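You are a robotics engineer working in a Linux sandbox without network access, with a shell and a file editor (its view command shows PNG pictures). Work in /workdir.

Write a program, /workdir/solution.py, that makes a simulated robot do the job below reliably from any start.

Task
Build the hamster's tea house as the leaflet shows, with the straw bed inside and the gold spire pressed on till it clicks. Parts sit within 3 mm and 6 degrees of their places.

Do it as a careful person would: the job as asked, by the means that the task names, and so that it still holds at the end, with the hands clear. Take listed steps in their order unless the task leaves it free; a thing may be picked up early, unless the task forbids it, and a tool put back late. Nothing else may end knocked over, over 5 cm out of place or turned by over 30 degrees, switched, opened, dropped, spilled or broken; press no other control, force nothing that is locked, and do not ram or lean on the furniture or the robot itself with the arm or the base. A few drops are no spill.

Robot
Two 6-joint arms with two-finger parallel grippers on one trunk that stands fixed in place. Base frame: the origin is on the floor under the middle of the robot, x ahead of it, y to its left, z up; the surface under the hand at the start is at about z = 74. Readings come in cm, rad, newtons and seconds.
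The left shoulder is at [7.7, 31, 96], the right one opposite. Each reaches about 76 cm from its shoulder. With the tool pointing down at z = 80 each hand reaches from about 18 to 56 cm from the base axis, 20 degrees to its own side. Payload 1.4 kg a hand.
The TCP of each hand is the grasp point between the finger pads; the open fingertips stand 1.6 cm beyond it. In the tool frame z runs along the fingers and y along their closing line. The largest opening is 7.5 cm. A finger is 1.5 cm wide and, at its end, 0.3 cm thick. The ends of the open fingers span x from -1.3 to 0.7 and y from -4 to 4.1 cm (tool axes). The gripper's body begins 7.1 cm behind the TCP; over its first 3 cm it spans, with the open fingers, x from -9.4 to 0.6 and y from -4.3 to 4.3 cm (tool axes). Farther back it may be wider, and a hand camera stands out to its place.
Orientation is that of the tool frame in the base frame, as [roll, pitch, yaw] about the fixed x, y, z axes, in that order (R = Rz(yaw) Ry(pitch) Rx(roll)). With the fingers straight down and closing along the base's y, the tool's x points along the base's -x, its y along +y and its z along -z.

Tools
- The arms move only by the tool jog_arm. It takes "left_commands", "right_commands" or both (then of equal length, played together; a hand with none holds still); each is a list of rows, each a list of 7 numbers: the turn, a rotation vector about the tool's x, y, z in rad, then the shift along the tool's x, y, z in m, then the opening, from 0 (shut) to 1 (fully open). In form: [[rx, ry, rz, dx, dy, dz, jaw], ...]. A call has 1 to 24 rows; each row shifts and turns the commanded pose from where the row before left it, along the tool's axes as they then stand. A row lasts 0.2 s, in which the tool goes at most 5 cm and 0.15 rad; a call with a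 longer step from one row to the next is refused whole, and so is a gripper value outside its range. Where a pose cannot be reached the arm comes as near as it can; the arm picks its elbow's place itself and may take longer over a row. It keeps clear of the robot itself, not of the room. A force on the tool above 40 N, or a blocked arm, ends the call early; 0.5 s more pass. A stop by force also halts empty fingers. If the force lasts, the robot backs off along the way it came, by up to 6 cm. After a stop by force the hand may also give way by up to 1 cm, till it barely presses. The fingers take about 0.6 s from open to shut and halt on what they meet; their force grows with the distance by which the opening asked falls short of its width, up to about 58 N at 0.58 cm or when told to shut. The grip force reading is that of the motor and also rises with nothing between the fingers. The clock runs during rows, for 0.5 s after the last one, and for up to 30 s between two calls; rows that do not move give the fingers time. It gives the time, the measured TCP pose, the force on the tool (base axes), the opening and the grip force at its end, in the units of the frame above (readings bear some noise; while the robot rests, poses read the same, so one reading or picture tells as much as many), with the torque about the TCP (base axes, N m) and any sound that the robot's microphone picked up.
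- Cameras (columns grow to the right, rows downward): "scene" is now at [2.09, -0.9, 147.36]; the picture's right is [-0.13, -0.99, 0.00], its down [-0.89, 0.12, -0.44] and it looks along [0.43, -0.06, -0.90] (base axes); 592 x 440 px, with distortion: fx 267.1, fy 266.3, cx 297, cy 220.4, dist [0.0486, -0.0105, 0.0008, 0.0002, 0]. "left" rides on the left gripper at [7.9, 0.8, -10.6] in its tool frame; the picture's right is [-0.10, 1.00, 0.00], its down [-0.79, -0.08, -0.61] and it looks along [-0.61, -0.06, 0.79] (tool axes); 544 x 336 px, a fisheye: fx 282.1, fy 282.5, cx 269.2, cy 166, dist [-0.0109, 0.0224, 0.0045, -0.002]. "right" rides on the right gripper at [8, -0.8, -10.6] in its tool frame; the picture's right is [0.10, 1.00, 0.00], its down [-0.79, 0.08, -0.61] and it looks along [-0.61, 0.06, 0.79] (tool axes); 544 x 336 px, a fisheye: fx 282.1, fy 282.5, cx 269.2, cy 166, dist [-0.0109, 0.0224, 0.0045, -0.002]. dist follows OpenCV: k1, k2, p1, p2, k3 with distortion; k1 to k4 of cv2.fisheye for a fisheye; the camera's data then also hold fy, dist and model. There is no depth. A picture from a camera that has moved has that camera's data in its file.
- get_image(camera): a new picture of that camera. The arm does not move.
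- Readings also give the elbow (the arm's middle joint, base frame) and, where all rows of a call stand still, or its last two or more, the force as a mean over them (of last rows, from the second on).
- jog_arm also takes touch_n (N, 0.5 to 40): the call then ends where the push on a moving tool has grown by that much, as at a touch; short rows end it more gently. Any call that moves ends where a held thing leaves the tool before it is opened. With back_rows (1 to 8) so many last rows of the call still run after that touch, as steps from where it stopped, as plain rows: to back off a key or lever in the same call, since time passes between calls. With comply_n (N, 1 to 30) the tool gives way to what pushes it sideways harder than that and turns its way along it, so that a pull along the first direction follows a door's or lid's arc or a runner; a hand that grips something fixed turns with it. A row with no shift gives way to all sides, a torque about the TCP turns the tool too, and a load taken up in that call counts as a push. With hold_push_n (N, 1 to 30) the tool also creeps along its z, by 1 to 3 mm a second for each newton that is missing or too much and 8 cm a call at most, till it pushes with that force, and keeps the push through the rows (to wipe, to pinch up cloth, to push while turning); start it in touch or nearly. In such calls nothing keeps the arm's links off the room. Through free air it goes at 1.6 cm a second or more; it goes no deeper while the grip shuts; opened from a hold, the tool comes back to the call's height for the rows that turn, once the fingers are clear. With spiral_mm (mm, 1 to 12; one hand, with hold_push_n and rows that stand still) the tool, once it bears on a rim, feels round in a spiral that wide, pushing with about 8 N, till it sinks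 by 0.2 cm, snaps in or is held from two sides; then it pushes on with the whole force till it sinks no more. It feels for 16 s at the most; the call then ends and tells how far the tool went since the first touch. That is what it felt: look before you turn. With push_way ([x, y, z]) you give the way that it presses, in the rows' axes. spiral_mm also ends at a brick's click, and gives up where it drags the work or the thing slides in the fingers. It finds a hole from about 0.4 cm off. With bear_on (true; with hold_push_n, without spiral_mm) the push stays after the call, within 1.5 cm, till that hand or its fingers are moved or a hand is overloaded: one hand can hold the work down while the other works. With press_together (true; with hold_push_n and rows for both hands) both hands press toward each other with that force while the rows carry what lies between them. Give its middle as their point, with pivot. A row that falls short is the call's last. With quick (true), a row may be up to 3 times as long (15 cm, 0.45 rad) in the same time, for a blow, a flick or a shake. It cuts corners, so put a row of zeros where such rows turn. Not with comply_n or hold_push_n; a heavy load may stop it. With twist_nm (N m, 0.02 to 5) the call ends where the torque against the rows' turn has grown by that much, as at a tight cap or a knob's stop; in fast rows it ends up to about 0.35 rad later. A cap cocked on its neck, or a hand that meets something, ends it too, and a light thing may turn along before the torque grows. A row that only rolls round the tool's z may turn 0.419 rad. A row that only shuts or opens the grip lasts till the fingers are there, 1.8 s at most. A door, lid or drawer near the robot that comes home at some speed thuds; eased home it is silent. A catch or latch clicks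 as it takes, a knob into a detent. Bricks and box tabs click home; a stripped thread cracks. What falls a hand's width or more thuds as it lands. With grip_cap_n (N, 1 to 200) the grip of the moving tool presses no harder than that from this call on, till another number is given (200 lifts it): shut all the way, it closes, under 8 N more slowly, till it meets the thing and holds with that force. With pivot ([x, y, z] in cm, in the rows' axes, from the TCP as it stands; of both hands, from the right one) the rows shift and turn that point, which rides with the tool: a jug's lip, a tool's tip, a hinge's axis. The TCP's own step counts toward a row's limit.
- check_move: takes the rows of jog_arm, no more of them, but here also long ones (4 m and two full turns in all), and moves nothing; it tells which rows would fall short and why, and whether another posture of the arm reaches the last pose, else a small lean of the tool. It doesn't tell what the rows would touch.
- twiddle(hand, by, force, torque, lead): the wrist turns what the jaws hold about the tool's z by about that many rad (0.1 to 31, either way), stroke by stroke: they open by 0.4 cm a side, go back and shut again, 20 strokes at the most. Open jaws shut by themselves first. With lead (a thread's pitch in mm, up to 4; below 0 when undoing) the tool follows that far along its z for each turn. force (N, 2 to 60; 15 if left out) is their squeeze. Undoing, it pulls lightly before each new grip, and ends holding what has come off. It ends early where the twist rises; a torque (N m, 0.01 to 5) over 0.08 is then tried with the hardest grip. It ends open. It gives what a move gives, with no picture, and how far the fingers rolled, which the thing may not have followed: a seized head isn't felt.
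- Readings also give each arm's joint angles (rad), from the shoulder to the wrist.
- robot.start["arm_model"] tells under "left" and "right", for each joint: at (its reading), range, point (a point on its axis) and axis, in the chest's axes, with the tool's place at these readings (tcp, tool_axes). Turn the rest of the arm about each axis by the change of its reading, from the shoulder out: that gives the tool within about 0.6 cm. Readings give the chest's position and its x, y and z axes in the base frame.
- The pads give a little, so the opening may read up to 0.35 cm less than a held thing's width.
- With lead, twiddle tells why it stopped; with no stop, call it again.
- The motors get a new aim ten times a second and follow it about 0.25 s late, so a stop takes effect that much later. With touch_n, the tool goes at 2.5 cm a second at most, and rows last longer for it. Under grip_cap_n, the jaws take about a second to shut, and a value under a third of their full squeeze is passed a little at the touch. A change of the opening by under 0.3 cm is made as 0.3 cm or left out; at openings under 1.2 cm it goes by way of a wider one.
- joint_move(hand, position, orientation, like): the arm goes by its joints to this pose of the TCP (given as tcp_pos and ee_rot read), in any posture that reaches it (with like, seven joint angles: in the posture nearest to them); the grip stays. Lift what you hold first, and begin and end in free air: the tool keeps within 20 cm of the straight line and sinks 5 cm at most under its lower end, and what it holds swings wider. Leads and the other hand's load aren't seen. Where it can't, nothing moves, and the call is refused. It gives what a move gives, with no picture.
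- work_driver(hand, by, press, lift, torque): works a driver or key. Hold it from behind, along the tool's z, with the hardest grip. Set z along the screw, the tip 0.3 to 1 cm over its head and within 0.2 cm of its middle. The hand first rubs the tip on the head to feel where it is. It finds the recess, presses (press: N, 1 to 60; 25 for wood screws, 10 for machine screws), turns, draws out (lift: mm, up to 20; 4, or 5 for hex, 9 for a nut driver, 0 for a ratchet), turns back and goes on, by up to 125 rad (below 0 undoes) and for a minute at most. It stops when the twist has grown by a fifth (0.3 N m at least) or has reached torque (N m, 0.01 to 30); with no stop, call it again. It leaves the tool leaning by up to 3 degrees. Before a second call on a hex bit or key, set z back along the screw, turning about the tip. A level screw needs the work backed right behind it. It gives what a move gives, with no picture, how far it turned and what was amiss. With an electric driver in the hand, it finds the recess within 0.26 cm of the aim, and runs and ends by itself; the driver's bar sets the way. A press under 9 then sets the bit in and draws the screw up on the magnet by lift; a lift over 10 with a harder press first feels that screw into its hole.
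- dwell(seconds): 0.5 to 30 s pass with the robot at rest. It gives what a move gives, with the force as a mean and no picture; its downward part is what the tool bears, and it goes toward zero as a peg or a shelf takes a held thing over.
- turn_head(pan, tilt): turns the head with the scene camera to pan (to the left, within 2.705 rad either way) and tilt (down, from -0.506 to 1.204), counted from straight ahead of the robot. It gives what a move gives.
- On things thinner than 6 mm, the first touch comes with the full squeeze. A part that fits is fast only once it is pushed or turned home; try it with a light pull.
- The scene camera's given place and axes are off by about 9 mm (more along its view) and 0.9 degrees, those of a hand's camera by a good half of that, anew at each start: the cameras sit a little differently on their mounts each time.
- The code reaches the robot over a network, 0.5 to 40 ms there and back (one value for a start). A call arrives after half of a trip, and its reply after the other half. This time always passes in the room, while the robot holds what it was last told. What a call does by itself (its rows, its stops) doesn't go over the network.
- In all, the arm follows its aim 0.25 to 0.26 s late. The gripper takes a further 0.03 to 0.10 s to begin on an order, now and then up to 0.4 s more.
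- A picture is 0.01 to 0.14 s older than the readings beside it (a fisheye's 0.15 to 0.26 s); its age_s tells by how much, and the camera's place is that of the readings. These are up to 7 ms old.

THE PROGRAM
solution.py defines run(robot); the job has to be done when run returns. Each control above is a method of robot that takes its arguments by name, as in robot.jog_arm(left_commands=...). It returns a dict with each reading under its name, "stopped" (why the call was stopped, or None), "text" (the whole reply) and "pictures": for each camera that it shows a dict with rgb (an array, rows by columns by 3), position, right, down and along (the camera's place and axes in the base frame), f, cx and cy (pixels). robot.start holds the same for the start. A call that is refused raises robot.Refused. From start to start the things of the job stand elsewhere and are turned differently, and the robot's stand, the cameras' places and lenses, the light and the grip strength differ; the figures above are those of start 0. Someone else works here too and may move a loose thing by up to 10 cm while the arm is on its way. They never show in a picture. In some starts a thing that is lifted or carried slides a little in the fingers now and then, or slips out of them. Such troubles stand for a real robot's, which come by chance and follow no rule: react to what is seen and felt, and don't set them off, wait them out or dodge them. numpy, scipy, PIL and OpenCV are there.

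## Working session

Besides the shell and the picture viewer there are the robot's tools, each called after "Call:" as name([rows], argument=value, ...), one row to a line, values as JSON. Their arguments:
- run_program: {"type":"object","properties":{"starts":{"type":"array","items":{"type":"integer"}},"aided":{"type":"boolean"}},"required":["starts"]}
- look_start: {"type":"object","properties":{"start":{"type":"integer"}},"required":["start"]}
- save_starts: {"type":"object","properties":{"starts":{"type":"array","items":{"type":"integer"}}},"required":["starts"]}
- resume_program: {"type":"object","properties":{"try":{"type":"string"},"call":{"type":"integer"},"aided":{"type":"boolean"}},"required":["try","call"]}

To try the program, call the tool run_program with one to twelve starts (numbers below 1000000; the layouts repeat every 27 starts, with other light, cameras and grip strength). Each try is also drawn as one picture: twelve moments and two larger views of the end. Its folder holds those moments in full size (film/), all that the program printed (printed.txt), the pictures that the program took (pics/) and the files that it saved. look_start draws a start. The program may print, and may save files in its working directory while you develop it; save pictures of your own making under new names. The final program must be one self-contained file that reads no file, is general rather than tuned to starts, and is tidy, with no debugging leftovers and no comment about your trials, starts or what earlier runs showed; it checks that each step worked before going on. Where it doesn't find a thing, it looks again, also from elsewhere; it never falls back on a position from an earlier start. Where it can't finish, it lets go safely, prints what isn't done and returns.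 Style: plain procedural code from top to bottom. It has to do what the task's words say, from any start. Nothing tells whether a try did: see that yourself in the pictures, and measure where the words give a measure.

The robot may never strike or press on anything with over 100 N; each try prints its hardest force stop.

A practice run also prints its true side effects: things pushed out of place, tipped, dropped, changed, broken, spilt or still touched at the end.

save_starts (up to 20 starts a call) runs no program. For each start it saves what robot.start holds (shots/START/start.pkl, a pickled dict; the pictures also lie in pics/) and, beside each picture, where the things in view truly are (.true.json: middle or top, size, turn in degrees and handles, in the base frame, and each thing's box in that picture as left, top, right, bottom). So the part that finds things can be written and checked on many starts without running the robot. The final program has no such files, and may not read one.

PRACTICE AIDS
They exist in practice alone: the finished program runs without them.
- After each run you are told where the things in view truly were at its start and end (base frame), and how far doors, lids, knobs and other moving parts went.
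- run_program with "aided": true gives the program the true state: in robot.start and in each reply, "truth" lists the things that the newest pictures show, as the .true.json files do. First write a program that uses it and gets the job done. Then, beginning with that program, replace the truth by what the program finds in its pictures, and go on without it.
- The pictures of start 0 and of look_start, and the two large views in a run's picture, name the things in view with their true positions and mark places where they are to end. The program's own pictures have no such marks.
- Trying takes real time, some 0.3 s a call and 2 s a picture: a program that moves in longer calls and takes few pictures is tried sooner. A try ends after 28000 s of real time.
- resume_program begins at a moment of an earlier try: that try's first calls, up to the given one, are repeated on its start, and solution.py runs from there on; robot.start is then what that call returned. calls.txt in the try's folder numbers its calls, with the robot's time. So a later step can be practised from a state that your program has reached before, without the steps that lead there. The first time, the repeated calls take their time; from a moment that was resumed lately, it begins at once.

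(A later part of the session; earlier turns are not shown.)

```bash
cd /workdir; ls; wc -l src/*; cat src/p1*.py src/p2*.py
```

```text
T.pkl
V.pkl
an10.py
an11.py
an12.py
an13.py
an14.py
an4.py
an5.py
an6.py
an7.py
an8.py
an9.py
b1.py
b2.py
b3.py
b4.py
b5.py
b6.py
b7.py
build.py
c1.py
e1.py
e2.py
e3.py
e4.py
e5.py
e6.py
ed.py
exlib.py
fake.py
head.py
kin.py
kin2.py
lab.py
last.py
lay.py
lg.sh
log.pkl
log.txt
mod.py
mont.py
mot.py
off.py
ov.py
par.py
pics
plot.py
reach.py
rect.py
runs
shots
show.py
solution.py
src
src_old1
start0
t1.py
t10.py
t11.py
t12.py
t13.py
t14.py
t2.py
t3.py
t4.py
t5.py
t6.py
t7.py
t8.py
t9.py
tl.py
top.py
tri.py
v
vis.py
x1.py
x2.py
x3.py
x4.py
   70 src/dev.py
  100 src/p1_geo.py
  335 src/p2_vis.py
  159 src/p3_kit.py
  241 src/p4_arm.py
  320 src/p5_plan.py
  260 src/p6_see.py
  109 src/p7_pick.py
  176 src/p8_place.py
  146 src/p9_job.py
 1916 total
"""Builds the hamster's tea house.

Lengths are in cm. The board's frame has its origin on the mat under the middle of the house's floor, x away from
the robot and z up. Cameras and parts are located by fitting the edges of the kit's solids to the pictures.
"""
import cv2
import numpy as np
from scipy.ndimage import gaussian_filter1d
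from scipy.spatial import ConvexHull
from scipy.spatial.distance import cdist
from scipy.spatial.transform import Rotation

X, Y, Z = np.eye(3)
DOWN = np.diag([-1.0, 1, -1])
S = {}  # the robot, its arms and what is known of the things on the table


# ---------------------------------------------------------------- turns and the arms' geometry

def rotm(turn):
    angle = np.linalg.norm(turn) + 1e-12
    x, y, z = np.asarray(turn) / angle
    cross = np.array([[0, -z, y], [z, 0, -x], [-y, x, 0]])
    return np.eye(3) + np.sin(angle) * cross + (1 - np.cos(angle)) * cross @ cross


def rotv(R):
    return Rotation.from_matrix(R).as_rotvec()


def rx(a):
    return np.array([[1, 0, 0], [0, np.cos(a), -np.sin(a)], [0, np.sin(a), np.cos(a)]])


def ry(a):
    return np.array([[np.cos(a), 0, np.sin(a)], [0, 1, 0], [-np.sin(a), 0, np.cos(a)]])


def rz(a):
    return np.array([[np.cos(a), -np.sin(a), 0], [np.sin(a), np.cos(a), 0], [0, 0, 1]])


def unit(vector):
    return vector / (np.linalg.norm(vector) + 1e-12)


def degrees_between(a, b):
    return np.degrees(np.arccos(np.clip(unit(a) @ unit(b), -1, 1)))


def chain(outer, inner):
    """The pose (R, t) that is `inner` in the frame of `outer`."""
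    return outer[0] @ inner[0], inner[1] @ outer[0].T + outer[1]


def undo(pose):
    return pose[0].T, -pose[0].T @ pose[1]


def lifted(pose, height):
    return pose[0], pose[1] + height * Z


UPPER, FORE, CRANK, WRIST, TIP = 26.4, np.hypot(24.5, 6), np.arctan2(6, 24.5), 7.4, np.array([4.4, 0, 16.63])
Q_LOW = np.array([-2.5, -1.5, 0.45, -1.53, -1.5, -2.05])
Q_HIGH = np.array([2.5, 2.05, 3.0, 1.53, 1.5, 2.05])


def links(q):
    """Shoulder, elbow, the two wrist joints and the TCP from the arm's foot, with the wrist's and the tool's axes."""
    pan = rz(q[0])
    shoulder = 2 * pan[:, 0]
    elbow = shoulder + UPPER * pan @ ry(q[1])[:, 2]
    pitch_joint = elbow + FORE * pan @ ry(q[1] + q[2] - CRANK)[:, 2]
    wrist = pan @ ry(q[1] + q[2] + q[3] - np.pi)
    yaw_joint = pitch_joint - WRIST * wrist[:, 2]
    R = wrist @ rx(q[4]) @ rz(q[5]) @ DOWN
    return shoulder, elbow, pitch_joint, yaw_joint, yaw_joint + R @ TIP, wrist, R


def forward(q):
    *_, t, _, R = links(q)
    return R, t


def inverse(R, t):
    """Joint angles for a tool pose, or for many, and how much farther the arm could stretch."""
    x, y, z = (t - R @ TIP).T
    pan, turn = np.arctan2(y, x), (R @ DOWN).T
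    ahead, aside = np.cos(pan) * turn[:, 0] + np.sin(pan) * turn[:, 1], np.cos(pan) * turn[:, 1] - np.sin(pan) * turn[:, 0]
    pitch = np.arctan2(ahead[2], turn[2, 2])
    out, up = np.hypot(x, y) - 2 + WRIST * np.sin(pitch), z + WRIST * np.cos(pitch)
    span = np.hypot(out, up)
    elbow = np.arccos(np.clip((span ** 2 - UPPER ** 2 - FORE ** 2) / (2 * UPPER * FORE), -1, 1))
    lean = np.arctan2(out, up) - np.arctan2(FORE * np.sin(elbow), UPPER + FORE * np.cos(elbow))
    q = [pan, lean, elbow + CRANK, pitch + np.pi - lean - elbow - CRANK,
         -np.arcsin(np.clip(aside[2], -1, 1)), np.arctan2(aside[0], aside[1])]
    return np.array(q).T, UPPER + FORE - span


# ---------------------------------------------------------------- solids and rays

ANY, GREEN, WOOD, RED, DARK, GREY, GOLD, STRAW, BROWN, MOSS, WHITE, HAND = range(12)


def box(x0, x1, y0, y1, z0, z1):
    return np.array([[x, y, z] for x in (x0, x1) for y in (y0, y1) for z in (z0, z1)], float)


def stack(*levels, at=(0, 0)):
    """Corners of a solid with rectangular sections (half x, half y, z)."""
    return np.array([[at[0] + i * a, at[1] + j * b, z] for a, b, z in levels for i in (-1, 1) for j in (-1, 1)], float)


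def lathe(*levels, at=(0, 0), n=16):
    """Corners of a solid with round sections (radius, z)."""
    turn = (np.arange(n) + 0.5) * 2 * np.pi / n
    return np.array([[at[0] + r * np.cos(a), at[1] + r * np.sin(a), z] for r, z in levels for a in turn])


def shape(pieces):
    """Planes and edges of convex pieces (corners, colour); a colour may be given per axis."""
    planes, colours, edges, sides, first = [], [], [], [], 0
    for corners, colour in pieces:
        hull = ConvexHull(corners)
        eq = hull.equations
        face = np.argmax(np.abs(eq[:, None] - eq[None]).max(2) < 1e-4, axis=1)
        own = eq[np.unique(face)]
        planes.append(own)
        colours.append(np.broadcast_to(colour, 3)[np.abs(own[:, :3]).argmax(1)])
        for i, near in enumerate(hull.neighbors):
            for k, j in enumerate(near):
                if face[i] < face[j]:
                    edges.append(np.delete(hull.simplices[i], k) + first)
                    sides.append([eq[i, :3], eq[j, :3]])
        first += len(corners)
    return dict(points=np.vstack([corners for corners, _ in pieces]), edges=np.array(edges), sides=np.array(sides),
                planes=planes, colours=colours, faces=np.vstack(planes), first=np.cumsum([0] + [len(p) for p in planes[:-1]]),
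                lo=np.array([c.min(0) for c, _ in pieces]), hi=np.array([c.max(0) for c, _ in pieces]))


def outside(model, points):
    """How far at least each point lies outside a model."""
    beyond = points @ model['faces'][:, :3].T + model['faces'][:, 3]
    return np.maximum.reduceat(beyond, model['first'], axis=1).min(1)


def skin(model, spacing):
    """Points spread over a model's edges and faces."""
    points = [np.linspace(a, b, int(np.linalg.norm(b - a) / spacing) + 2) for a, b in model['points'][model['edges']]]
    for lo, hi, planes in zip(model['lo'], model['hi'], model['planes']):
        grid = np.meshgrid(*[np.linspace(a, b, int((b - a) / spacing) + 2) for a, b in zip(lo, hi)])
        grid = np.stack(grid, -1).reshape(-1, 3)
        depth = (grid @ planes[:, :3].T + planes[:, 3]).max(1)
        points.append(grid[(depth < 1e-6) & (depth > -0.7 * spacing)])
    points = np.vstack(points)
    return points[np.unique(np.round(points / (0.6 * spacing)), axis=0, return_index=True)[1]]


def node(R=None, t=(0, 0, 0), model=None, parent=None):
    """A thing or a camera with its pose, in the board's frame or in its parent's."""
    return dict(R=np.eye(3) if R is None else np.array(R), t=np.array(t, float), model=model, parent=parent)


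def world(thing):
    own = thing['R'], thing['t']
    return own if thing['parent'] is None else chain(world(thing['parent']), own)


def attach(thing, parent):
    """Makes a thing ride on another, or on none, without moving it."""
    thing['R'], thing['t'] = world(thing) if parent is None else chain(undo(world(parent)), world(thing))
    thing['parent'] = parent


def slab(eye, rays, lo, hi):
    """Which rays pass through which boxes."""
    with np.errstate(divide='ignore', invalid='ignore'):
        a, b = (lo - eye)[None] / rays[:, None], (hi - eye)[None] / rays[:, None]
    return np.maximum(np.minimum(a, b).max(2), 0) <= np.maximum(a, b).min(2)


def cast(things, eye, rays):
    """Distance, colour, normal and thing's number of what each ray meets first."""
    far, colour = np.full(len(rays), 1e3), np.zeros(len(rays), int)
    normal, which = np.zeros((len(rays), 3)), np.full(len(rays), -1)
    for number, thing in enumerate(things):
        R, t = world(thing)
        m, e, d = thing['model'], (eye - t) @ R, rays @ R
        near = np.flatnonzero(slab(e, d, m['lo'].min(0)[None], m['hi'].max(0)[None])[:, 0])
        through = slab(e, d[near], m['lo'], m['hi'])
        for k in np.flatnonzero(through.any(0)):
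            i, planes = near[through[:, k]], m['planes'][k]
            slope = d[i] @ planes[:, :3].T + 1e-12
            reach = -(planes[:, :3] @ e + planes[:, 3]) / slope
            enter = np.where(slope < 0, reach, -1e9)
            face, dist = enter.argmax(1), enter.max(1)
            hit = (dist > 0) & (dist <= np.where(slope > 0, reach, 1e9).min(1)) & (dist < far[i])
            i, face = i[hit], face[hit]
            far[i], colour[i], which[i] = dist[hit], m['colours'][k][face], number
            normal[i] = planes[face, :3] @ R.T
    return far, colour, normal, which


# ---------------------------------------------------------------- cameras and colours

def bend(lens, angle):
    """Picture radius, in focal lengths, of a ray at this angle from the camera's axis."""
    k = lens['dist']
    if lens['model'] == 'fisheye':
        return angle * (1 + k[0] * angle ** 2 + k[1] * angle ** 4 + k[2] * angle ** 6 + k[3] * angle ** 8)
    r = np.tan(np.minimum(angle, 1.1))
    return r * (1 + k[0] * r ** 2 + k[1] * r ** 4)


def project(view, points):
    R, t = world(view)
    local, lens = (points - t) @ R, view['lens']
    r = np.hypot(local[..., 0], local[..., 1]) + 1e-9
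    scale = bend(lens, np.minimum(np.arctan2(r, local[..., 2]), 1.5)) / r
    return local[..., :2] * scale[..., None] * [lens['f'], lens['fy']] + [lens['cx'], lens['cy']]


def rays_of(view, pixels):
    lens = view['lens']
    flat = (np.asarray(pixels, float) - [lens['cx'], lens['cy']]) / [lens['f'], lens['fy']]
    r = np.hypot(flat[..., 0], flat[..., 1]) + 1e-9
    table = np.linspace(0, 1.5 if lens['model'] == 'fisheye' else 1.1, 600)
    angle = np.interp(r, bend(lens, table), table)
    local = np.concatenate([flat * (np.sin(angle) / r)[..., None], np.cos(angle)[..., None]], -1)
    return local @ world(view)[0].T


def inside(view, pixels, margin=3):
    rows, columns = view['rgb'].shape[:2]
    return ((pixels >= margin) & (pixels <= [columns - 1 - margin, rows - 1 - margin])).all(-1)


def lookup(image, pixels):
    pixels = pixels.astype(np.float32)
    return cv2.remap(image, pixels[..., 0], pixels[..., 1], cv2.INTER_LINEAR, borderMode=cv2.BORDER_REPLICATE)


def ramp(value, zero, one):
    return np.clip((value - zero) / (one - zero), 0, 1)


def colour_maps(rgb):
    """How well each pixel fits each of the kit's colours, from 0 to 1."""
    r, g, b = np.moveaxis(cv2.GaussianBlur(rgb, (0, 0), 0.7), 2, 0)
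    warm, blue, light = np.log((r + 8) / (g + 8)), np.log((b + 8) / (g + 8)), np.maximum(r, g)
    maps = np.zeros((HAND + 1,) + r.shape, np.float32)
    maps[GREEN] = ramp(warm, -0.07, -0.18) * ramp(blue, -0.62, -0.45)
    maps[WOOD] = ramp(warm, -0.06, 0.03) * ramp(warm, 0.62, 0.42) * ramp(blue, -0.12, -0.25) * ramp(light, 35, 75)
    maps[RED] = ramp(warm, 0.5, 0.9)
    maps[DARK] = ramp(light, 100, 45) * (1 - maps[GREEN])
    maps[GREY] = ramp(np.abs(warm - 0.04), 0.25, 0.13) * ramp(np.abs(blue), 0.35, 0.2) * ramp(light, 190, 150)
    maps[GOLD] = ramp(blue, -0.6, -0.95) * ramp(warm, 0.1, 0.2) * ramp(warm, 0.8, 0.6)
    maps[STRAW] = ramp(blue, -0.45, -0.65) * ramp(warm, 0.16, 0.08) * ramp(warm, -0.25, -0.12)
    maps[BROWN] = ramp(warm, 0.3, 0.5) * ramp(warm, 1.2, 0.9)
    maps[MOSS] = ramp(warm, -0.15, -0.35) * ramp(blue, -0.35, -0.55)
    maps[WHITE] = ramp(blue, -0.22, -0.12) * ramp(light, 100, 140)
    maps[HAND] = ramp(light, 105, 70) * ramp(warm, -0.25, -0.1) * ramp(warm, 0.7, 0.5)
    return maps


# ---------------------------------------------------------------- fitting edges

def outline(view, things, wanted, spacing=4.0):
    """Points on the visible edges of the wanted things, with their normals in the picture and the colours beside them."""
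    eye, parts = world(view)[1], []
    for number, thing in enumerate(things):
        if not any(thing is w for w in wanted):
            continue
        R, t = world(thing)
        m = thing['model']
        a, b = (m['points'][m['edges'][:, k]] @ R.T + t for k in (0, 1))
        facing = np.einsum('ekc,ec->ek', m['sides'] @ R.T, eye - a) > 0
        sharp = (m['sides'][:, 0] * m['sides'][:, 1]).sum(1) < 0.88
        seen = np.flatnonzero(facing.any(1) & (sharp | ~facing.all(1)))
        curve = project(view, a[seen, None] + (b - a)[seen, None] * np.linspace(0, 1, 5)[:, None])
        length = np.linalg.norm(np.diff(curve, axis=1), axis=2).sum(1)
        count = np.where(length > 1.5, np.clip(np.round(length / spacing), 1, 60), 0).astype(int)
        edge = np.repeat(seen, count)
        share = (np.arange(count.sum()) - np.repeat(np.cumsum(count) - count, count) + 0.5) / np.repeat(count, count)
        parts.append((a[edge] + (b - a)[edge] * share[:, None], (b - a)[edge], np.full(len(edge), number), edge, share))
    point, along, number, edge, share = (np.concatenate(column) for column in zip(*parts))
    pixel = project(view, point)
    tangent = project(view, point + along * 1e-3) - pixel
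    tangent /= np.linalg.norm(tangent, axis=1)[:, None] + 1e-12
    lines = dict(point=point, number=number, edge=edge, share=share, pixel=pixel, normal=tangent[:, ::-1] * [1, -1])
    lines = {key: value[inside(view, pixel, 4)] for key, value in lines.items()}
    steps = np.array([-0.4, 0.4, -1.8, 1.8, -4.5, 4.5])
    probes = lines['pixel'][:, None] + lines['normal'][:, None] * steps[:, None]
    far, colour, normal, which = cast(things, eye, rays_of(view, probes.reshape(-1, 2)))
    far, colour, which = (v.reshape(-1, 6) for v in (far, colour, which))
    normal = normal.reshape(-1, 6, 3)
    depth = np.linalg.norm(lines['point'] - eye, axis=1)[:, None]
    own = (which[:, :2] == lines['number'][:, None]) & (np.abs(far[:, :2] - depth) < 0.25 + 0.01 * depth)
    differ = ((colour[:, 0] != colour[:, 1]) | ((normal[:, 0] * normal[:, 1]).sum(1) < 0.88)
              | (np.abs(far[:, 0] - far[:, 1]) > 0.5))
    keep = own.any(1) & (far[:, :2] > depth - 0.6).all(1) & differ & (colour[:, :2] == colour[:, 2:4]).all(1)
    keep &= (colour != HAND).all(1) | (own & (colour[:, :2] == HAND)).any(1)
    lines['colour'] = colour[:, :2]
    return {key: value[keep] for key, value in lines.items()}


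def edge_scores(view, lines, reach):
    """For each line, how much each half-pixel step along it looks like its edge, and the edge's finer place there."""
    steps = np.arange(-2 * reach - 4, 2 * reach + 5) / 2
    normal = lines['normal'][:, None]
    pixels = lines['pixel'][:, None] + normal * steps[:, None]
    profile = sum(lookup(view['rgb'], pixels + normal[..., ::-1] * [k, -k]) for k in (-1, 0, 1)) / 3
    profile = gaussian_filter1d(profile, 1.0, axis=1)
    slope = np.linalg.norm(profile[:, 2:] - profile[:, :-2], axis=2)
    before, here, after = slope[:, 2:-4], slope[:, 3:-3], slope[:, 4:-2]
    finer = steps[4:-4] + 0.25 * np.clip((before - after) / np.minimum(before - 2 * here + after, -1e-6), -1, 1)
    strength = ramp(here / (profile[:, 4:-4].max(2) + 25), 0.03, 0.16) * (here >= before) * (here > after)
    change = np.zeros_like(here)
    for colour in range(1, HAND + 1):
        for side, sign in ((0, 1), (1, -1)):
            i = np.flatnonzero(lines['colour'][:, side] == colour)
            if len(i):
                fits = lookup(view['maps'][colour], pixels[i])
                change[i] += sign * (fits[:, :-8] - fits[:, 8:])
    change[(lines['colour'] != ANY).all(1)] *= 0.65
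    change[lines['colour'][:, 0] == lines['colour'][:, 1]] = 0.15
    return strength * np.clip(change, 0, 1) * inside(view, pixels[:, 4:-4], 2), finer


def leeway(shift, turn):
    """The spread of a pose that may be off by so many cm and degrees along each axis."""
    return np.diag(np.r_[np.broadcast_to(shift, 3), np.radians(np.broadcast_to(turn, 3))])


def loosen(thing, spread, pivot):
    """Lets a fit move a thing within a spread round a pivot, both given in its parent's frame."""
    thing['prior'], thing['step'] = (thing['R'], thing['t'], np.array(pivot, float), spread), np.zeros(6)
    thing['cover'] = spread @ spread.T
    return thing


def set_step(thing, step):
    R, t, pivot, spread = thing['prior']
    move = spread @ step
    turn = rotm(move[3:])
    thing['step'], thing['R'], thing['t'] = step, turn @ R, pivot + turn @ (t - pivot) + move[:3]


def carries(carrier, thing):
    return thing is not None and (thing is carrier or carries(carrier, thing['parent']))


def line_slopes(view, things, lines, free):
    """How far each line's edge moves in the picture for a step of each free thing."""
    pull = np.stack([((project(view, lines['point'] + 1e-3 * axis) - lines['pixel']) * lines['normal']).sum(1)
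                     for axis in np.eye(3)], 1) * 1e3
    blocks = []
    for mover in free:
        R, t = world(mover['parent'] or node())
        _, _, pivot, spread = mover['prior']
        sign = np.array([carries(mover, thing) for thing in things], float)[lines['number']] - carries(mover, view)
        lever = lines['point'] - t - R @ (pivot + spread[:3] @ mover['step'])
        blocks.append(sign[:, None] * np.hstack([pull @ R, np.cross(lever, pull) @ R]) @ spread)
    return np.hstack(blocks)


def gather(jobs, free, reach, spacing):
    """Edge evidence of all jobs (view, things in it, things to use)."""
    found = []
    for job, (view, things, wanted) in enumerate(jobs):
        lines = outline(view, things, wanted, spacing)
        if len(lines['point']):
            lines['score'], lines['finer'] = edge_scores(view, lines, reach)
            lines['slopes'] = line_slopes(view, things, lines, free)
            lines['job'] = np.full(len(lines['point']), job)
            found.append(lines)
    return {key: np.concatenate([lines[key] for lines in found]) for key in found[0]} if found else None


def search(lines, start, reach):
    """The step that brings most lines onto edges, by narrowing random trials."""
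    dice = np.random.default_rng(0)
    pick = dice.permutation(np.flatnonzero(lines['colour'][:, 0] != lines['colour'][:, 1]))[:500]
    if len(pick) < 6:
        return np.zeros_like(start)
    slopes, rows = lines['slopes'][pick], np.arange(len(pick))
    size = len(start)
    mean = np.zeros(size)
    cover = np.linalg.inv(np.eye(size) + slopes.T @ slopes / len(pick) / (0.45 * reach) ** 2)
    for blur in np.geomspace(max(reach / 5, 1.5), 1.0, 6):
        smooth = np.pad(gaussian_filter1d(lines['score'][pick], 2 * blur, axis=1, mode='constant'), ((0, 0), (1, 1)))
        smooth = np.minimum(smooth * 5 * blur, 1)
        trials = mean + dice.standard_normal((900, size)) @ np.linalg.cholesky(cover + 1e-9 * np.eye(size)).T
        at = np.clip(np.round(2 * (trials @ slopes.T + reach)) + 1, 0, smooth.shape[1] - 1).astype(int)
        merit = smooth[rows, at].mean(1) - 0.004 * ((trials + start) ** 2).sum(1)
        best = trials[np.argsort(-merit)[:45]]
        mean, cover = best.mean(0), 1.2 * np.cov(best.T) + 0.03 * cover
    return mean


def settle(lines, start, step, widths):
    """Weighted least squares onto the nearest good edge of each line."""
    slopes, rows = lines['slopes'], np.arange(len(lines['slopes']))
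    for width in widths:
        miss = lines['finer'] - (slopes @ step)[:, None]
        weight = lines['score'] / (1 + (miss / width) ** 2) ** 2
        best = weight.argmax(1)
        weight = weight[rows, best] / max(width, 0.8) ** 2
        firm = slopes.T @ (slopes * weight[:, None]) + np.eye(len(start))
        step = np.linalg.solve(firm, slopes.T @ (weight * lines['finer'][rows, best]) - start)
    lines['miss'] = lines['finer'][rows, best] - slopes @ step
    lines['weight'] = weight
    lines['met'] = (lines['score'][rows, best] > 0.2) & (np.abs(lines['miss']) < 1.2)
    lines['clear'] = lines['colour'][:, 0] != lines['colour'][:, 1]
    return step, firm


def fit(jobs, free, reach=12, spacing=4.0):
    """Moves the free things till the models' edges lie on the pictures'. Gives the lines of the last round."""
    lines = None
    for span in [r for r in (reach, reach // 2) if r > 5] + [4, 3]:
        lines = gather(jobs, free, span, spacing if span < 5 else 1.5 * spacing)
        if lines is None:
            break
        start = np.concatenate([thing['step'] for thing in free])
        step = search(lines, start, span) if span > 5 else np.zeros_like(start)
        step, firm = settle(lines, start, step, (2.5, 2, 1.5, 1.5) if span > 3 else (1.2, 1.0, 0.8, 0.8))
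        cover = np.linalg.inv(firm)
        for k, thing in enumerate(free):
            set_step(thing, (start + step)[6 * k:6 * k + 6])
            thing['cover'] = thing['prior'][3] @ cover[6 * k:6 * k + 6, 6 * k:6 * k + 6] @ thing['prior'][3].T
    return lines
```

```bash
cd /workdir; cat src/p3*.py src/p4*.py
```

```text
# ---------------------------------------------------------------- the kit

SIGNS = (-1, 1)
MAT, TABLE_TOP, MAT_HEIGHT = (15.0, 39.0), -1.7, 75.7
POST_HOLDERS = [(11.8, 18 + 5.8 * k, 1.0) for k in range(4)]
PAPER_HOLDER, DOOR_HOLDER = (5.2, 30, 0), (-0.8, 21.5, 0)
WINDOW_HOLDERS, RAIL_HOLDERS = [(-8.2, 22.5, 0), (-8.2, 33.5, 0)], [(-2.5, -32.5, 0), (-8, -32.5, 0)]
FRONT, MIDDLE, BACK, SIDE, VERANDA, DECK = -2.7, 1.5, 5.7, 5.4, -6.7, 1.2


def hole(half, z, at):
    return stack((half, half, z - 0.01), (half, half, z + 0.003), at=at), DARK


def board_model():
    """The mat with the floor's jig and the parts' holders."""
    pieces = [(box(-MAT[0], MAT[0], -MAT[1], MAT[1], TABLE_TOP, 0), GREEN)]
    slots = ([(at, 4.2, 0.24) for at in (PAPER_HOLDER, DOOR_HOLDER)] + [(at, 2.5, 0.24) for at in WINDOW_HOLDERS]
             + [(at, 2.3, 0.35) for at in RAIL_HOLDERS])
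    for s in SIGNS:
        pieces += [(box(s * 7.76, s * 8.94, -2.4, 2.4, 0, 1), WOOD), (box(-2.4, 2.4, s * 7.66, s * 8.84, 0, 1), WOOD)]
        for (x, y, _), half, gap in slots:
            pieces.append((box(x + s * gap, x + s * (gap + 0.5), y - half, y + half, 0, 1.07), WOOD))
    for at in POST_HOLDERS:
        pieces += [(stack((1.3, 1.3, 0), (1.3, 1.3, 0.96), at=at), WOOD), hole(0.5, 0.96, at)]
    return shape(pieces)


def floor_model():
    pieces = [(box(-7.7, 7.7, -7.6, 7.6, 0, DECK), (DARK, DARK, WOOD))]
    for s in SIGNS:
        pieces += [hole(0.51, DECK, (x, s * SIDE)) for x in (FRONT, BACK)]
        pieces += [hole(0.32, DECK, (VERANDA, s * y)) for y in (3.3, 6.7)]
        pieces += [(box(MIDDLE + s * 2.3, MIDDLE + s * 2.7, -3.3, 3.3, DECK, 1.5), WOOD),
                   (box(MIDDLE - 2.3, MIDDLE + 2.3, s * 2.9, s * 3.3, DECK, 1.5), WOOD)]
    return shape(pieces)


def post_model():
    """A post stands on its shoulder, at z = 0."""
    corner = np.vstack([box(0.23, 0.9, 0.23, 0.9, 0, 6.9), box(0.37, 0.9, 0.37, 0.9, 6.9, 7.2)[1::2]])
    return shape([(corner * [i, j, 1], RED) for i in SIGNS for j in SIGNS]
                 + [(stack((0.5, 0.5, 0), (0.5, 0.5, 6.9), (0.36, 0.36, 7.2)), (ANY, ANY, RED)),
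                    (lathe((0.3, 7.2), (0.3, 8.05), (0.18, 8.2)), WOOD),
                    (stack((0.46, 0.46, 0), (0.46, 0.46, -0.8), (0.3, 0.3, -1)), WOOD)])


def wall_model(half):
    return shape([(box(-0.18, 0.18, -half, half, 0, 7.1), (WOOD, BROWN, BROWN))])


def rail_model():
    return shape([(box(-0.3, 0.3, -2.3, 2.3, 2.83, 3.6), RED), (box(-0.18, 0.18, -1.4, 1.4, 1.7, 2.1), RED)]
                 + [(stack((0.3, 0.3, 0), (0.3, 0.3, 2.83), at=(0, 1.7 * s)), RED) for s in SIGNS])


def wide_roof_model():
    return shape([(stack((6.9, 8.1, 0), (6.9, 8.1, 0.4), (5.4, 6.6, 1.2)), GREY),
                  (stack((2, 2, 1.2), (2, 2, 2.6), (1.8, 1.8, 2.9)), WOOD)]
                 + [(lathe((0.36, 1.19), (0.36, 1.203), at=(4.2 * i, SIDE * j), n=8), DARK) for i in SIGNS for j in SIGNS])


def storey_model():
    walls = [(box(2.04, 2.5, -2.5, 2.5, 0, 3.6) @ rz(k * np.pi / 2), RED) for k in range(4)]
    panes = [(box(2.49, 2.51, s * 0.14, s * 1.57, 0.88, 2.72) @ rz(k * np.pi / 2), ANY) for k in range(4) for s in SIGNS]
    return shape(walls + panes)


def top_roof_model():
    return shape([(stack((1.8, 1.8, 0), (2, 2, 0.2), (2, 2, 0.8)), ANY),
                  (stack((4.2, 4.2, 0.8), (4.2, 4.2, 1.1), (1.08, 1.08, 2.8)), GREY),
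                  (lathe((0.92, 2.8), (0.92, 4.2)), RED), (lathe((0.31, 4.2), (0.31, 4.95), (0.2, 5.1)), WOOD)])


def spire_model():
    return shape([(lathe((0.75, 0), (0.75, 1.15), (0.43, 2.16), (0.03, 3.2)), GOLD)])


def bed_model():
    return shape([(box(-1.73, 1.73, -2.8, 2.8, 0.22, 1.2), STRAW), (stack((2, 2.6, 0), (2.2, 2.8, 0.22)), ANY)]
                 + [(box(1.73 * s, 2.22 * s, -2.8, 2.8, 0.22, 1.2), MOSS) for s in SIGNS])


def holds_of(grips):
    """All ways for the tool to point at the grips: its turns in the part's frame, with each grip's point, width and dislike."""
    holds = []
    for point, axis, width, dislike in grips:
        for closing in (axis, -axis):
            for angle in np.radians(np.arange(0, 360, 7.5)):
                along = rotm(closing * angle) @ (X if axis[2] else -Z)
                holds.append((np.array([np.cross(closing, along), closing, along]).T, point, width, dislike))
    return [np.array(column, float) for column in zip(*holds)]


def kind(name, model, colour, turns, bites, grips, rests, holders=(), entry=0.0, rocks=0.0):
    """A sort of part, which looks alike in so many turns about its z and meets a seat first at its own height `entry`.
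    A grip is a point, a closing axis, a width and a dislike; the fingertips reach beyond the point by one of the bites.
    A rest is a way to lie on the table, with its number of like turns. Holders are seats where it can wait.
    Let go at a tilt of up to `rocks`, it settles upright."""
    lo, hi = model['lo'].min(0), model['hi'].max(0)
    return dict(name=name, model=model, colour=colour, turns=turns, bites=bites, holds=holds_of(grips), rests=rests,
                holders=[(np.eye(3), np.array(at, float)) for at in holders], entry=entry * Z, rocks=rocks,
                skin=skin(model, 0.8), sole=skin(model, np.linalg.norm(hi - lo) / 28),
                middle=(lo + hi) / 2, radius=np.linalg.norm(hi - lo) / 2, span=hi[:2].max())


def wall_kind(half):
    grips = [((0, y, 6.2), X, 0.36, abs(y) / 5) for y in np.linspace(1.7 - half, half - 1.7, 5)]
    return kind('wall', wall_model(half), WOOD, 2, (1.2,), grips, [(LYING, 1)], [PAPER_HOLDER, DOOR_HOLDER] + WINDOW_HOLDERS)


UPRIGHT, LYING = np.eye(3), ry(np.pi / 2)
POST_HOLES = [(BACK, -SIDE, DECK), (FRONT, -SIDE, DECK), (BACK, SIDE, DECK), (FRONT, SIDE, DECK)]
BED = kind('bed', bed_model(), STRAW, 2, (0.45, 0.3, 0.15),
           [((0, y, 1.0), X, 4.4, abs(y) / 2) for y in (0, -1.1, 1.1, -2, 2)]
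           + [((x, 0, 1.0), Y, 5.6, abs(x) / 2) for x in (0, -0.8, 0.8, -1.5, 1.5)], [(UPRIGHT, 2)])
POST = kind('post', post_model(), RED, 4, (1.5, 0.6), [((0, 0, 5.4), axis, 1.8, 0) for axis in (X, Y)], [(LYING, 1)],
            POST_HOLDERS + POST_HOLES, entry=-1.0)
LONG_WALL, SHORT_WALL = wall_kind(4.85), wall_kind(3.65)
RAIL = kind('railing', rail_model(), RED, 2, (1.0, 0.6), [((0, 0, 3.2), X, 0.6, 0), ((0, 0, 3.2), Y, 4.6, 2)], [(LYING, 1)],
            RAIL_HOLDERS)
WIDE_ROOF = kind('wide roof', wide_roof_model(), GREY, 2, (0.7, 0.5, 0.3), [((0, 0, 2.3), axis, 4.0, 0) for axis in (X, Y)],
                 [(UPRIGHT, 2)], entry=0.65)
STOREY = kind('storey', storey_model(), RED, 4, (1.2, 0.6), [((0, 0, 2.2), axis, 5.0, 0) for axis in (X, Y)],
              [(UPRIGHT, 4), (LYING, 1)], rocks=0.26)
TOP_ROOF = kind('pointed roof', top_roof_model(), GREY, 4, (0.6, 0.45, 0.3),
                [((0, 0, 3.7), rz(k * np.pi / 8)[0], 1.8, 0) for k in range(8)], [(UPRIGHT, 4)])
SPIRE = kind('spire', spire_model(), GOLD, 12, (0.55, 0.4, 0.25),
             [((0, 0, 0.9), rz(k * np.pi / 6)[1], 1.5, 0) for k in range(6)] + [((0, 0, 1.6), Z, 3.2, 5)],
             [(UPRIGHT, 12), (LYING, 1), (ry(1.88), 1)], rocks=0.26)

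TABLE = shape([(box(-19, 62, -70, 60, -5, TABLE_TOP), ANY)])
ROOM_WALL = shape([(box(-80, 80, -90, -67, -2, 90), ANY)])
LEAFLET = shape([(np.array([[x + k, y, z] for y in (-21.2, 21.2) for x, z in ((0, 0), (15.1, 26)) for k in (0, 0.3)]), WHITE)])
HOUSE = shape([(box(FRONT - 1, BACK + 1, -SIDE - 1, SIDE + 1, 0, 18), ANY), (box(-7, MIDDLE + 6.9, -8.1, 8.1, 0, 9), ANY)])
PLATFORM = shape([(box(-30, 17.7, -43, 43, 50, 91.5), ANY)])  # in the robot's frame, with the margin that it keeps


def leaflet_space(half):
    """The space that the leaning leaflet and its stand take up."""
    return shape([(np.array([[x, y, z] for y in (-half, half) for x, z in ((-0.6, 0), (14.5, 27), (25, 27), (25, 0))]), ANY)])


def finger_model(*levels, side):
    """A finger from sections (front x, back x, thickness, z) in the tool's frame, with the jaws shut."""
    sections = [[[x, 0, z], [back, 0, z], [x, side * thick, z], [back, side * thick / 2, z]] for x, back, thick, z in levels]
    return shape([(np.array(a + b), HAND) for a, b in zip(sections, sections[1:])])


FINGER_END = 1.55
FINGERS = [finger_model((0.58, -0.68, 0.27, FINGER_END), (0.74, -2.8, 0.63, -1.41), (1.05, -5.1, 1.82, -5.1), side=s)
           for s in SIGNS]
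KNUCKLES = [finger_model((1, -7, 1.9, -5.1), (1, -9.2, 2.3, -5.8), (1, -9.2, 2.3, -6.7), side=s) for s in SIGNS]
WEB = finger_model((-1, -2.1, 0.8, -0.1), (-2, -3.7, 1.4, -1.8), (-3, -5.4, 2, -3), (-4, -9.3, 2.6, -4.5), (-4, -9.3, 2.6, -5.5), side=1)
PALM = shape([(box(-9.3, 0.6, -4.3, 4.3, -8.7, -6.7), HAND), (lathe((3, -8.7), (3, -19), at=(-4.4, 0), n=8), HAND)])
FINGER_SKIN = np.vstack([skin(FINGERS[1], 0.5), skin(KNUCKLES[1], 1.2), skin(WEB, 0.9)])
PALM_SKIN = skin(PALM, 1.5)


# ---------------------------------------------------------------- where the hands truly are

FRICTION = np.array([10, 24, 19, 18, 16, 16]) * 1e-3  # how far a joint trails its command
PLAY = np.array([3.5, 3, 3, 1, 1, 1]) * 1e-3  # how far a link trails its motor
# An arm's faults: joint offsets, the place of its foot, the tool's turn and shift, and the sag of four joints.
FAULTS = np.r_[[0.04] * 6, [1.5] * 3, [0.01] * 3, [0.3] * 3, [0.015] * 4]
DRIFT = np.r_[[0.003] * 6, [0.04] * 3, [0.002] * 3, [0.03] * 3, [0] * 4]


class Trouble(Exception):
    """A step has not worked."""


def read_pose(reply, name):
    return Rotation.from_euler('xyz', reply[name + '_ee_rot']).as_matrix(), np.array(reply[name + '_tcp_pos'], float)


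def camera_pose(picture):
    axes = np.array([picture['right'], picture['down'], picture['along']]).T
    return Rotation.from_matrix(axes).as_matrix(), np.array(picture['position'], float)


def new_arm(start, name, side):
    foot = np.array([6, 30 * side, 96.0])
    R, t = read_pose(start, name)
    q = inverse(R, t - foot)[0]
    tool = node()
    return dict(name=name, side=side, foot=foot, q=q, motor=q, aim=(R, t - foot), push=np.zeros(6), jaw=1.0, held=None,
                anchored=False, opening=7.5, lag=np.array([FRICTION, FRICTION]), stick=1.3 * np.array([FRICTION, FRICTION]),
                fault=np.zeros(19), doubt=np.diag(FAULTS ** 2), tool=tool, seen_at=q,
                eye=node(*chain(undo((R, t)), camera_pose(start['pictures'][name])), parent=tool),
                fingers=[node(model=m, parent=tool) for m in FINGERS],
                body=[node(model=m, parent=tool) for m in KNUCKLES + [PALM]])


def other(arm):
    return S['arms'][arm is S['arms'][0]]


def bending(q, fault):
    _, lean, elbow, wrist, swing, _ = q.T
    fore, pitch, none = np.sin(lean + elbow - CRANK), lean + elbow + wrist, 0 * lean
    levers = [none, np.sin(lean) + 0.7 * fore, fore, np.sin(pitch), np.sin(swing) * np.cos(pitch), none]
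    return fault[:6] + np.array(levers).T * [0, *fault[15:], 0]


def tool_pose(arm, q, fault=None):
    """The tool's pose in the board's frame at these joint readings."""
    fault = arm['fault'] if fault is None else fault
    R, t = forward(q + bending(q, fault))
    return R @ rotm(fault[9:12]), arm['foot'] + fault[6:9] + t + R @ fault[12:15]


def joints_for(arm, pose):
    """The joint readings that put the tool in a pose, and the room (about cm) that is left to the arm's limits."""
    fault = arm['fault']
    R = pose[0] @ rotm(-fault[9:12])
    bent, stretch = inverse(R, pose[1] - R @ fault[12:15] - arm['foot'] - fault[6:9])
    q = bent - bending(bent - bending(bent, fault), fault)
    return q, np.minimum(stretch, 20 * np.minimum(q - Q_LOW, Q_HIGH - q).min(-1))


def difference(goal, pose, point=np.zeros(3)):
    """The shift of a point of the tool, and the turn, that lead from a pose to the goal."""
    return np.r_[goal[1] - pose[1] + (goal[0] - pose[0]) @ point, rotv(goal[0] @ pose[0].T)]


def uncertainty(arm):
    """How the tool's pose depends on the faults, the faults' covariance after the last moves, and the pose's."""
    q, fault = arm['q'], arm['fault']
    pose = tool_pose(arm, q)
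    slopes = np.array([difference(tool_pose(arm, q, fault + 1e-4 * axis), pose) for axis in np.eye(19)]).T * 1e4
    doubt = arm['doubt'] + np.diag(DRIFT ** 2) * np.clip(np.abs(q - arm['seen_at']).max() * 5, 0.3, 1.5)
    return slopes, doubt, slopes @ doubt @ slopes.T


def learn(arm):
    """Takes the tool's pose, as just fitted to a picture, into the estimate of the arm's faults (a Kalman step)."""
    slopes, doubt, expected = uncertainty(arm)
    gain = doubt @ slopes.T @ np.linalg.inv(expected)
    for _ in range(3):
        arm['fault'] = arm['fault'] + gain @ difference(world(arm['tool']), tool_pose(arm, arm['q']))
    arm['doubt'] = doubt - gain @ slopes @ doubt + gain @ arm['tool']['cover'] @ gain.T
    arm['seen_at'] = arm['q']


def take_readings(reply):
    S['reply'] = reply
    for arm in S['arms']:
        R, t = read_pose(reply, arm['name'])
        arm['motor'] = inverse(R, t - arm['foot'])[0]
        arm['q'] = np.clip(arm['q'], arm['motor'] - PLAY, arm['motor'] + PLAY)
        arm['tool']['R'], arm['tool']['t'] = tool_pose(arm, arm['q'])
        arm['gap'] = reply[arm['name'] + '_finger_gap']
        for piece, side in zip(arm['fingers'] + arm['body'], SIGNS * 2):
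            piece['t'] = side * arm['gap'] / 2 * Y


# ---------------------------------------------------------------- moving the arms

def holding(arm):
    return -0.45 < arm['gap'] - arm['width'] < 0.25 and arm['gap'] > 0.12


def anchor(arm):
    """Sets the commanded pose to where the arm is. After that it is known, as rows only ever add to it."""
    R, t = arm['aim'] = forward(arm['motor'])
    arm['push'] = np.zeros(6)
    try:
        take_readings(S['robot'].joint_move(hand=arm['name'], position=(t + arm['foot']).tolist(),
                                            orientation=Rotation.from_matrix(R).as_euler('xyz').tolist(),
                                            like=list(S['reply'][arm['name'] + '_joint angles'])))
        arm['anchored'] = True
    except S['robot'].Refused:
        arm['anchored'] = False


def command(arm, targets, **options):
    """Sends joint targets, a row or more for each. Tells whether they were all played."""
    rows = []
    R0, t0 = arm['aim']
    for q in targets:
        R, t = forward(np.clip(q, Q_LOW, Q_HIGH))
        turn = rotv(R0.T @ R)
        count = int(max(np.linalg.norm(turn) / 0.145, np.linalg.norm(t - t0) / 4.8)) + 1
        for k in range(count):
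            shift = (R0 @ rotm(turn * k / count)).T @ (t - t0) / count
            rows.append([*(turn / count).tolist(), *(shift / 100).tolist(), float(arm['jaw'])])
        R0, t0 = R, t
    for first in range(0, len(rows), 24):
        reply = S['robot'].jog_arm(**{arm['name'] + '_commands': rows[first:first + 24]}, **options)
        take_readings(reply)
        S['heard'] += str(reply.get('heard'))
        if reply['stopped'] or 'out of reach' in reply['text']:
            log('STOP', arm['name'], reply['stopped'], [l for l in reply['text'].split('\n') if 'reach' in l])  #D
            anchor(arm)
            break
    else:
        arm['aim'] = R0, t0
    if arm['held'] is not None and not holding(arm):
        raise Trouble('the %s has slipped from the fingers' % arm['held']['kind']['name'])
    return arm['aim'][1] is t0


def lag_for(arm, step):
    return np.sign(step) * np.where(step > 0, arm['lag'][1], arm['lag'][0])


def follow(arm, path):
    """Runs through a path of joint readings, each joint led by as much as it trails."""
    targets, last, lead, run_up = [], arm['q'], np.zeros(6), np.zeros(6)
    for q in path:
        step = q - last
        run_up = np.where(step * run_up > 0, run_up + step, step)
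        lead = np.where(np.abs(run_up) > 2e-3, lag_for(arm, step), 0)
        targets.append(q + lead)
        last = q
    if not command(arm, targets + targets[-1:] * 2 + [path[-1]]):
        return False
    for j in np.flatnonzero(np.abs(run_up) > 0.03):
        way = int(run_up[j] > 0)
        trailed = (targets[-1][j] - arm['q'][j]) * np.sign(run_up[j])
        arm['lag'][way, j] += 0.4 * (np.clip(trailed, 0.3 * FRICTION[j], 1.7 * FRICTION[j]) - arm['lag'][way, j])
    arm['push'] = np.zeros(6)
    log(arm['name'], 'follow', len(path), 'dq', ((arm['q'] - path[-1]) * 1e3).round(), 't', arm['tool']['t'].round(2))  #D
    return True


def rest(arm, rows=2):
    """Takes the strain off the joints, so that they stand still."""
    arm['push'] = np.zeros(6)
    return command(arm, [arm['motor']] * rows)


def set_jaws(arm, opening, **options):
    arm['jaw'] = min(opening / 7.5, 1.0)
    arm['push'] = np.zeros(6)
    command(arm, [arm['motor']] * 5, **options)


def joint_slopes(arm, point):
    """How a point of the tool shifts, and how the tool turns, with each joint."""
    pose = tool_pose(arm, arm['q'])
    return np.array([difference(tool_pose(arm, arm['q'] + 1e-4 * axis), pose, point) for axis in np.eye(6)]).T * 1e4


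def joint_step(arm, goal, point, slack):
    """The step of as few and as light joints as will bring a point of the tool within slack of the goal.
    Slack is sideways (cm), along the shoulder's arc (cm of height), in lean and in yaw (degrees)."""
    pose, slopes = tool_pose(arm, arm['q']), joint_slopes(arm, point)
    scale = np.diag([slack[0], slack[0], 0, *np.radians([slack[2], slack[2], slack[3]])])
    scale[:, 2] = slopes[:, 1] / slopes[2, 1] * slack[1]
    slopes, miss = np.linalg.solve(scale, slopes), np.linalg.solve(scale, difference(goal, pose, point))
    step = np.zeros(6)
    if np.abs(miss).max() > 1:
        for joints in ([1], [3, 4], [3, 4, 5], [1, 3, 4, 5], [0, 1, 3, 4, 5], [1, 2, 3, 4, 5], [0, 1, 2, 3, 4, 5]):
            step[:] = 0
            step[joints] = np.linalg.lstsq(slopes[:, joints], miss, rcond=None)[0]
            if np.abs(miss - slopes @ step).max() < 0.75:
                break
        effect = np.abs(slopes * step).max(0)
        step[effect < min(0.4, effect.max())] = 0
    log('    miss', miss.round(1), 'step', (step * 1e3).round(), 'push', (arm['push'] * 1e3).round())  #D
    return step


def nudge(arm, step, hardest):
    """Commands a small step. A joint that friction has held back gets pushed a little harder each time."""
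    way = np.sign(step)
    push = np.where(way == np.sign(arm['push']), np.abs(arm['push']) + 2e-3, 0.8 * np.abs(lag_for(arm, step)))
    arm['push'] = way * np.minimum(push, hardest * FRICTION)
    if not command(arm, [np.where(way == 0, arm['motor'], arm['q'] + step + arm['push'])] * 2):
        raise Trouble('the arm was stopped')


def tap(arm, step):
    """Moves joints by a small step with a short pulse, which ends before a joint that breaks free can run on."""
    before, way = arm['motor'], np.sign(step)
    step = np.abs(arm['q'] + step + way * PLAY - before) * np.abs(way)
    step *= 0.014 / max(step.max(), 0.014)
    sides = (way > 0).astype(int), np.arange(6)
    arm['push'] = np.zeros(6)
    if not command(arm, [before + way * (arm['stick'][sides] + step / 0.5), before]):
        raise Trouble('the arm was stopped')
    short = np.clip(step - way * (arm['motor'] - before), -0.006, 0.006) * np.abs(way)
    arm['stick'][sides] = np.clip(arm['stick'][sides] + 0.8 * short, 0.5 * FRICTION, 3 * FRICTION)


def trim(arm, goal, point, slack, tries=12):
    """Brings a point of the tool to rest within slack of the goal, in free air."""
    for _ in range(tries):
        step = joint_step(arm, goal, point, slack)
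        if not step.any():
            return True
        if np.abs(step).max() < 0.03:
            tap(arm, step)
        elif not follow(arm, [arm['q'] + step * share for share in (0.4, 0.8, 1)]):
            raise Trouble('the arm was stopped')
    return False
```

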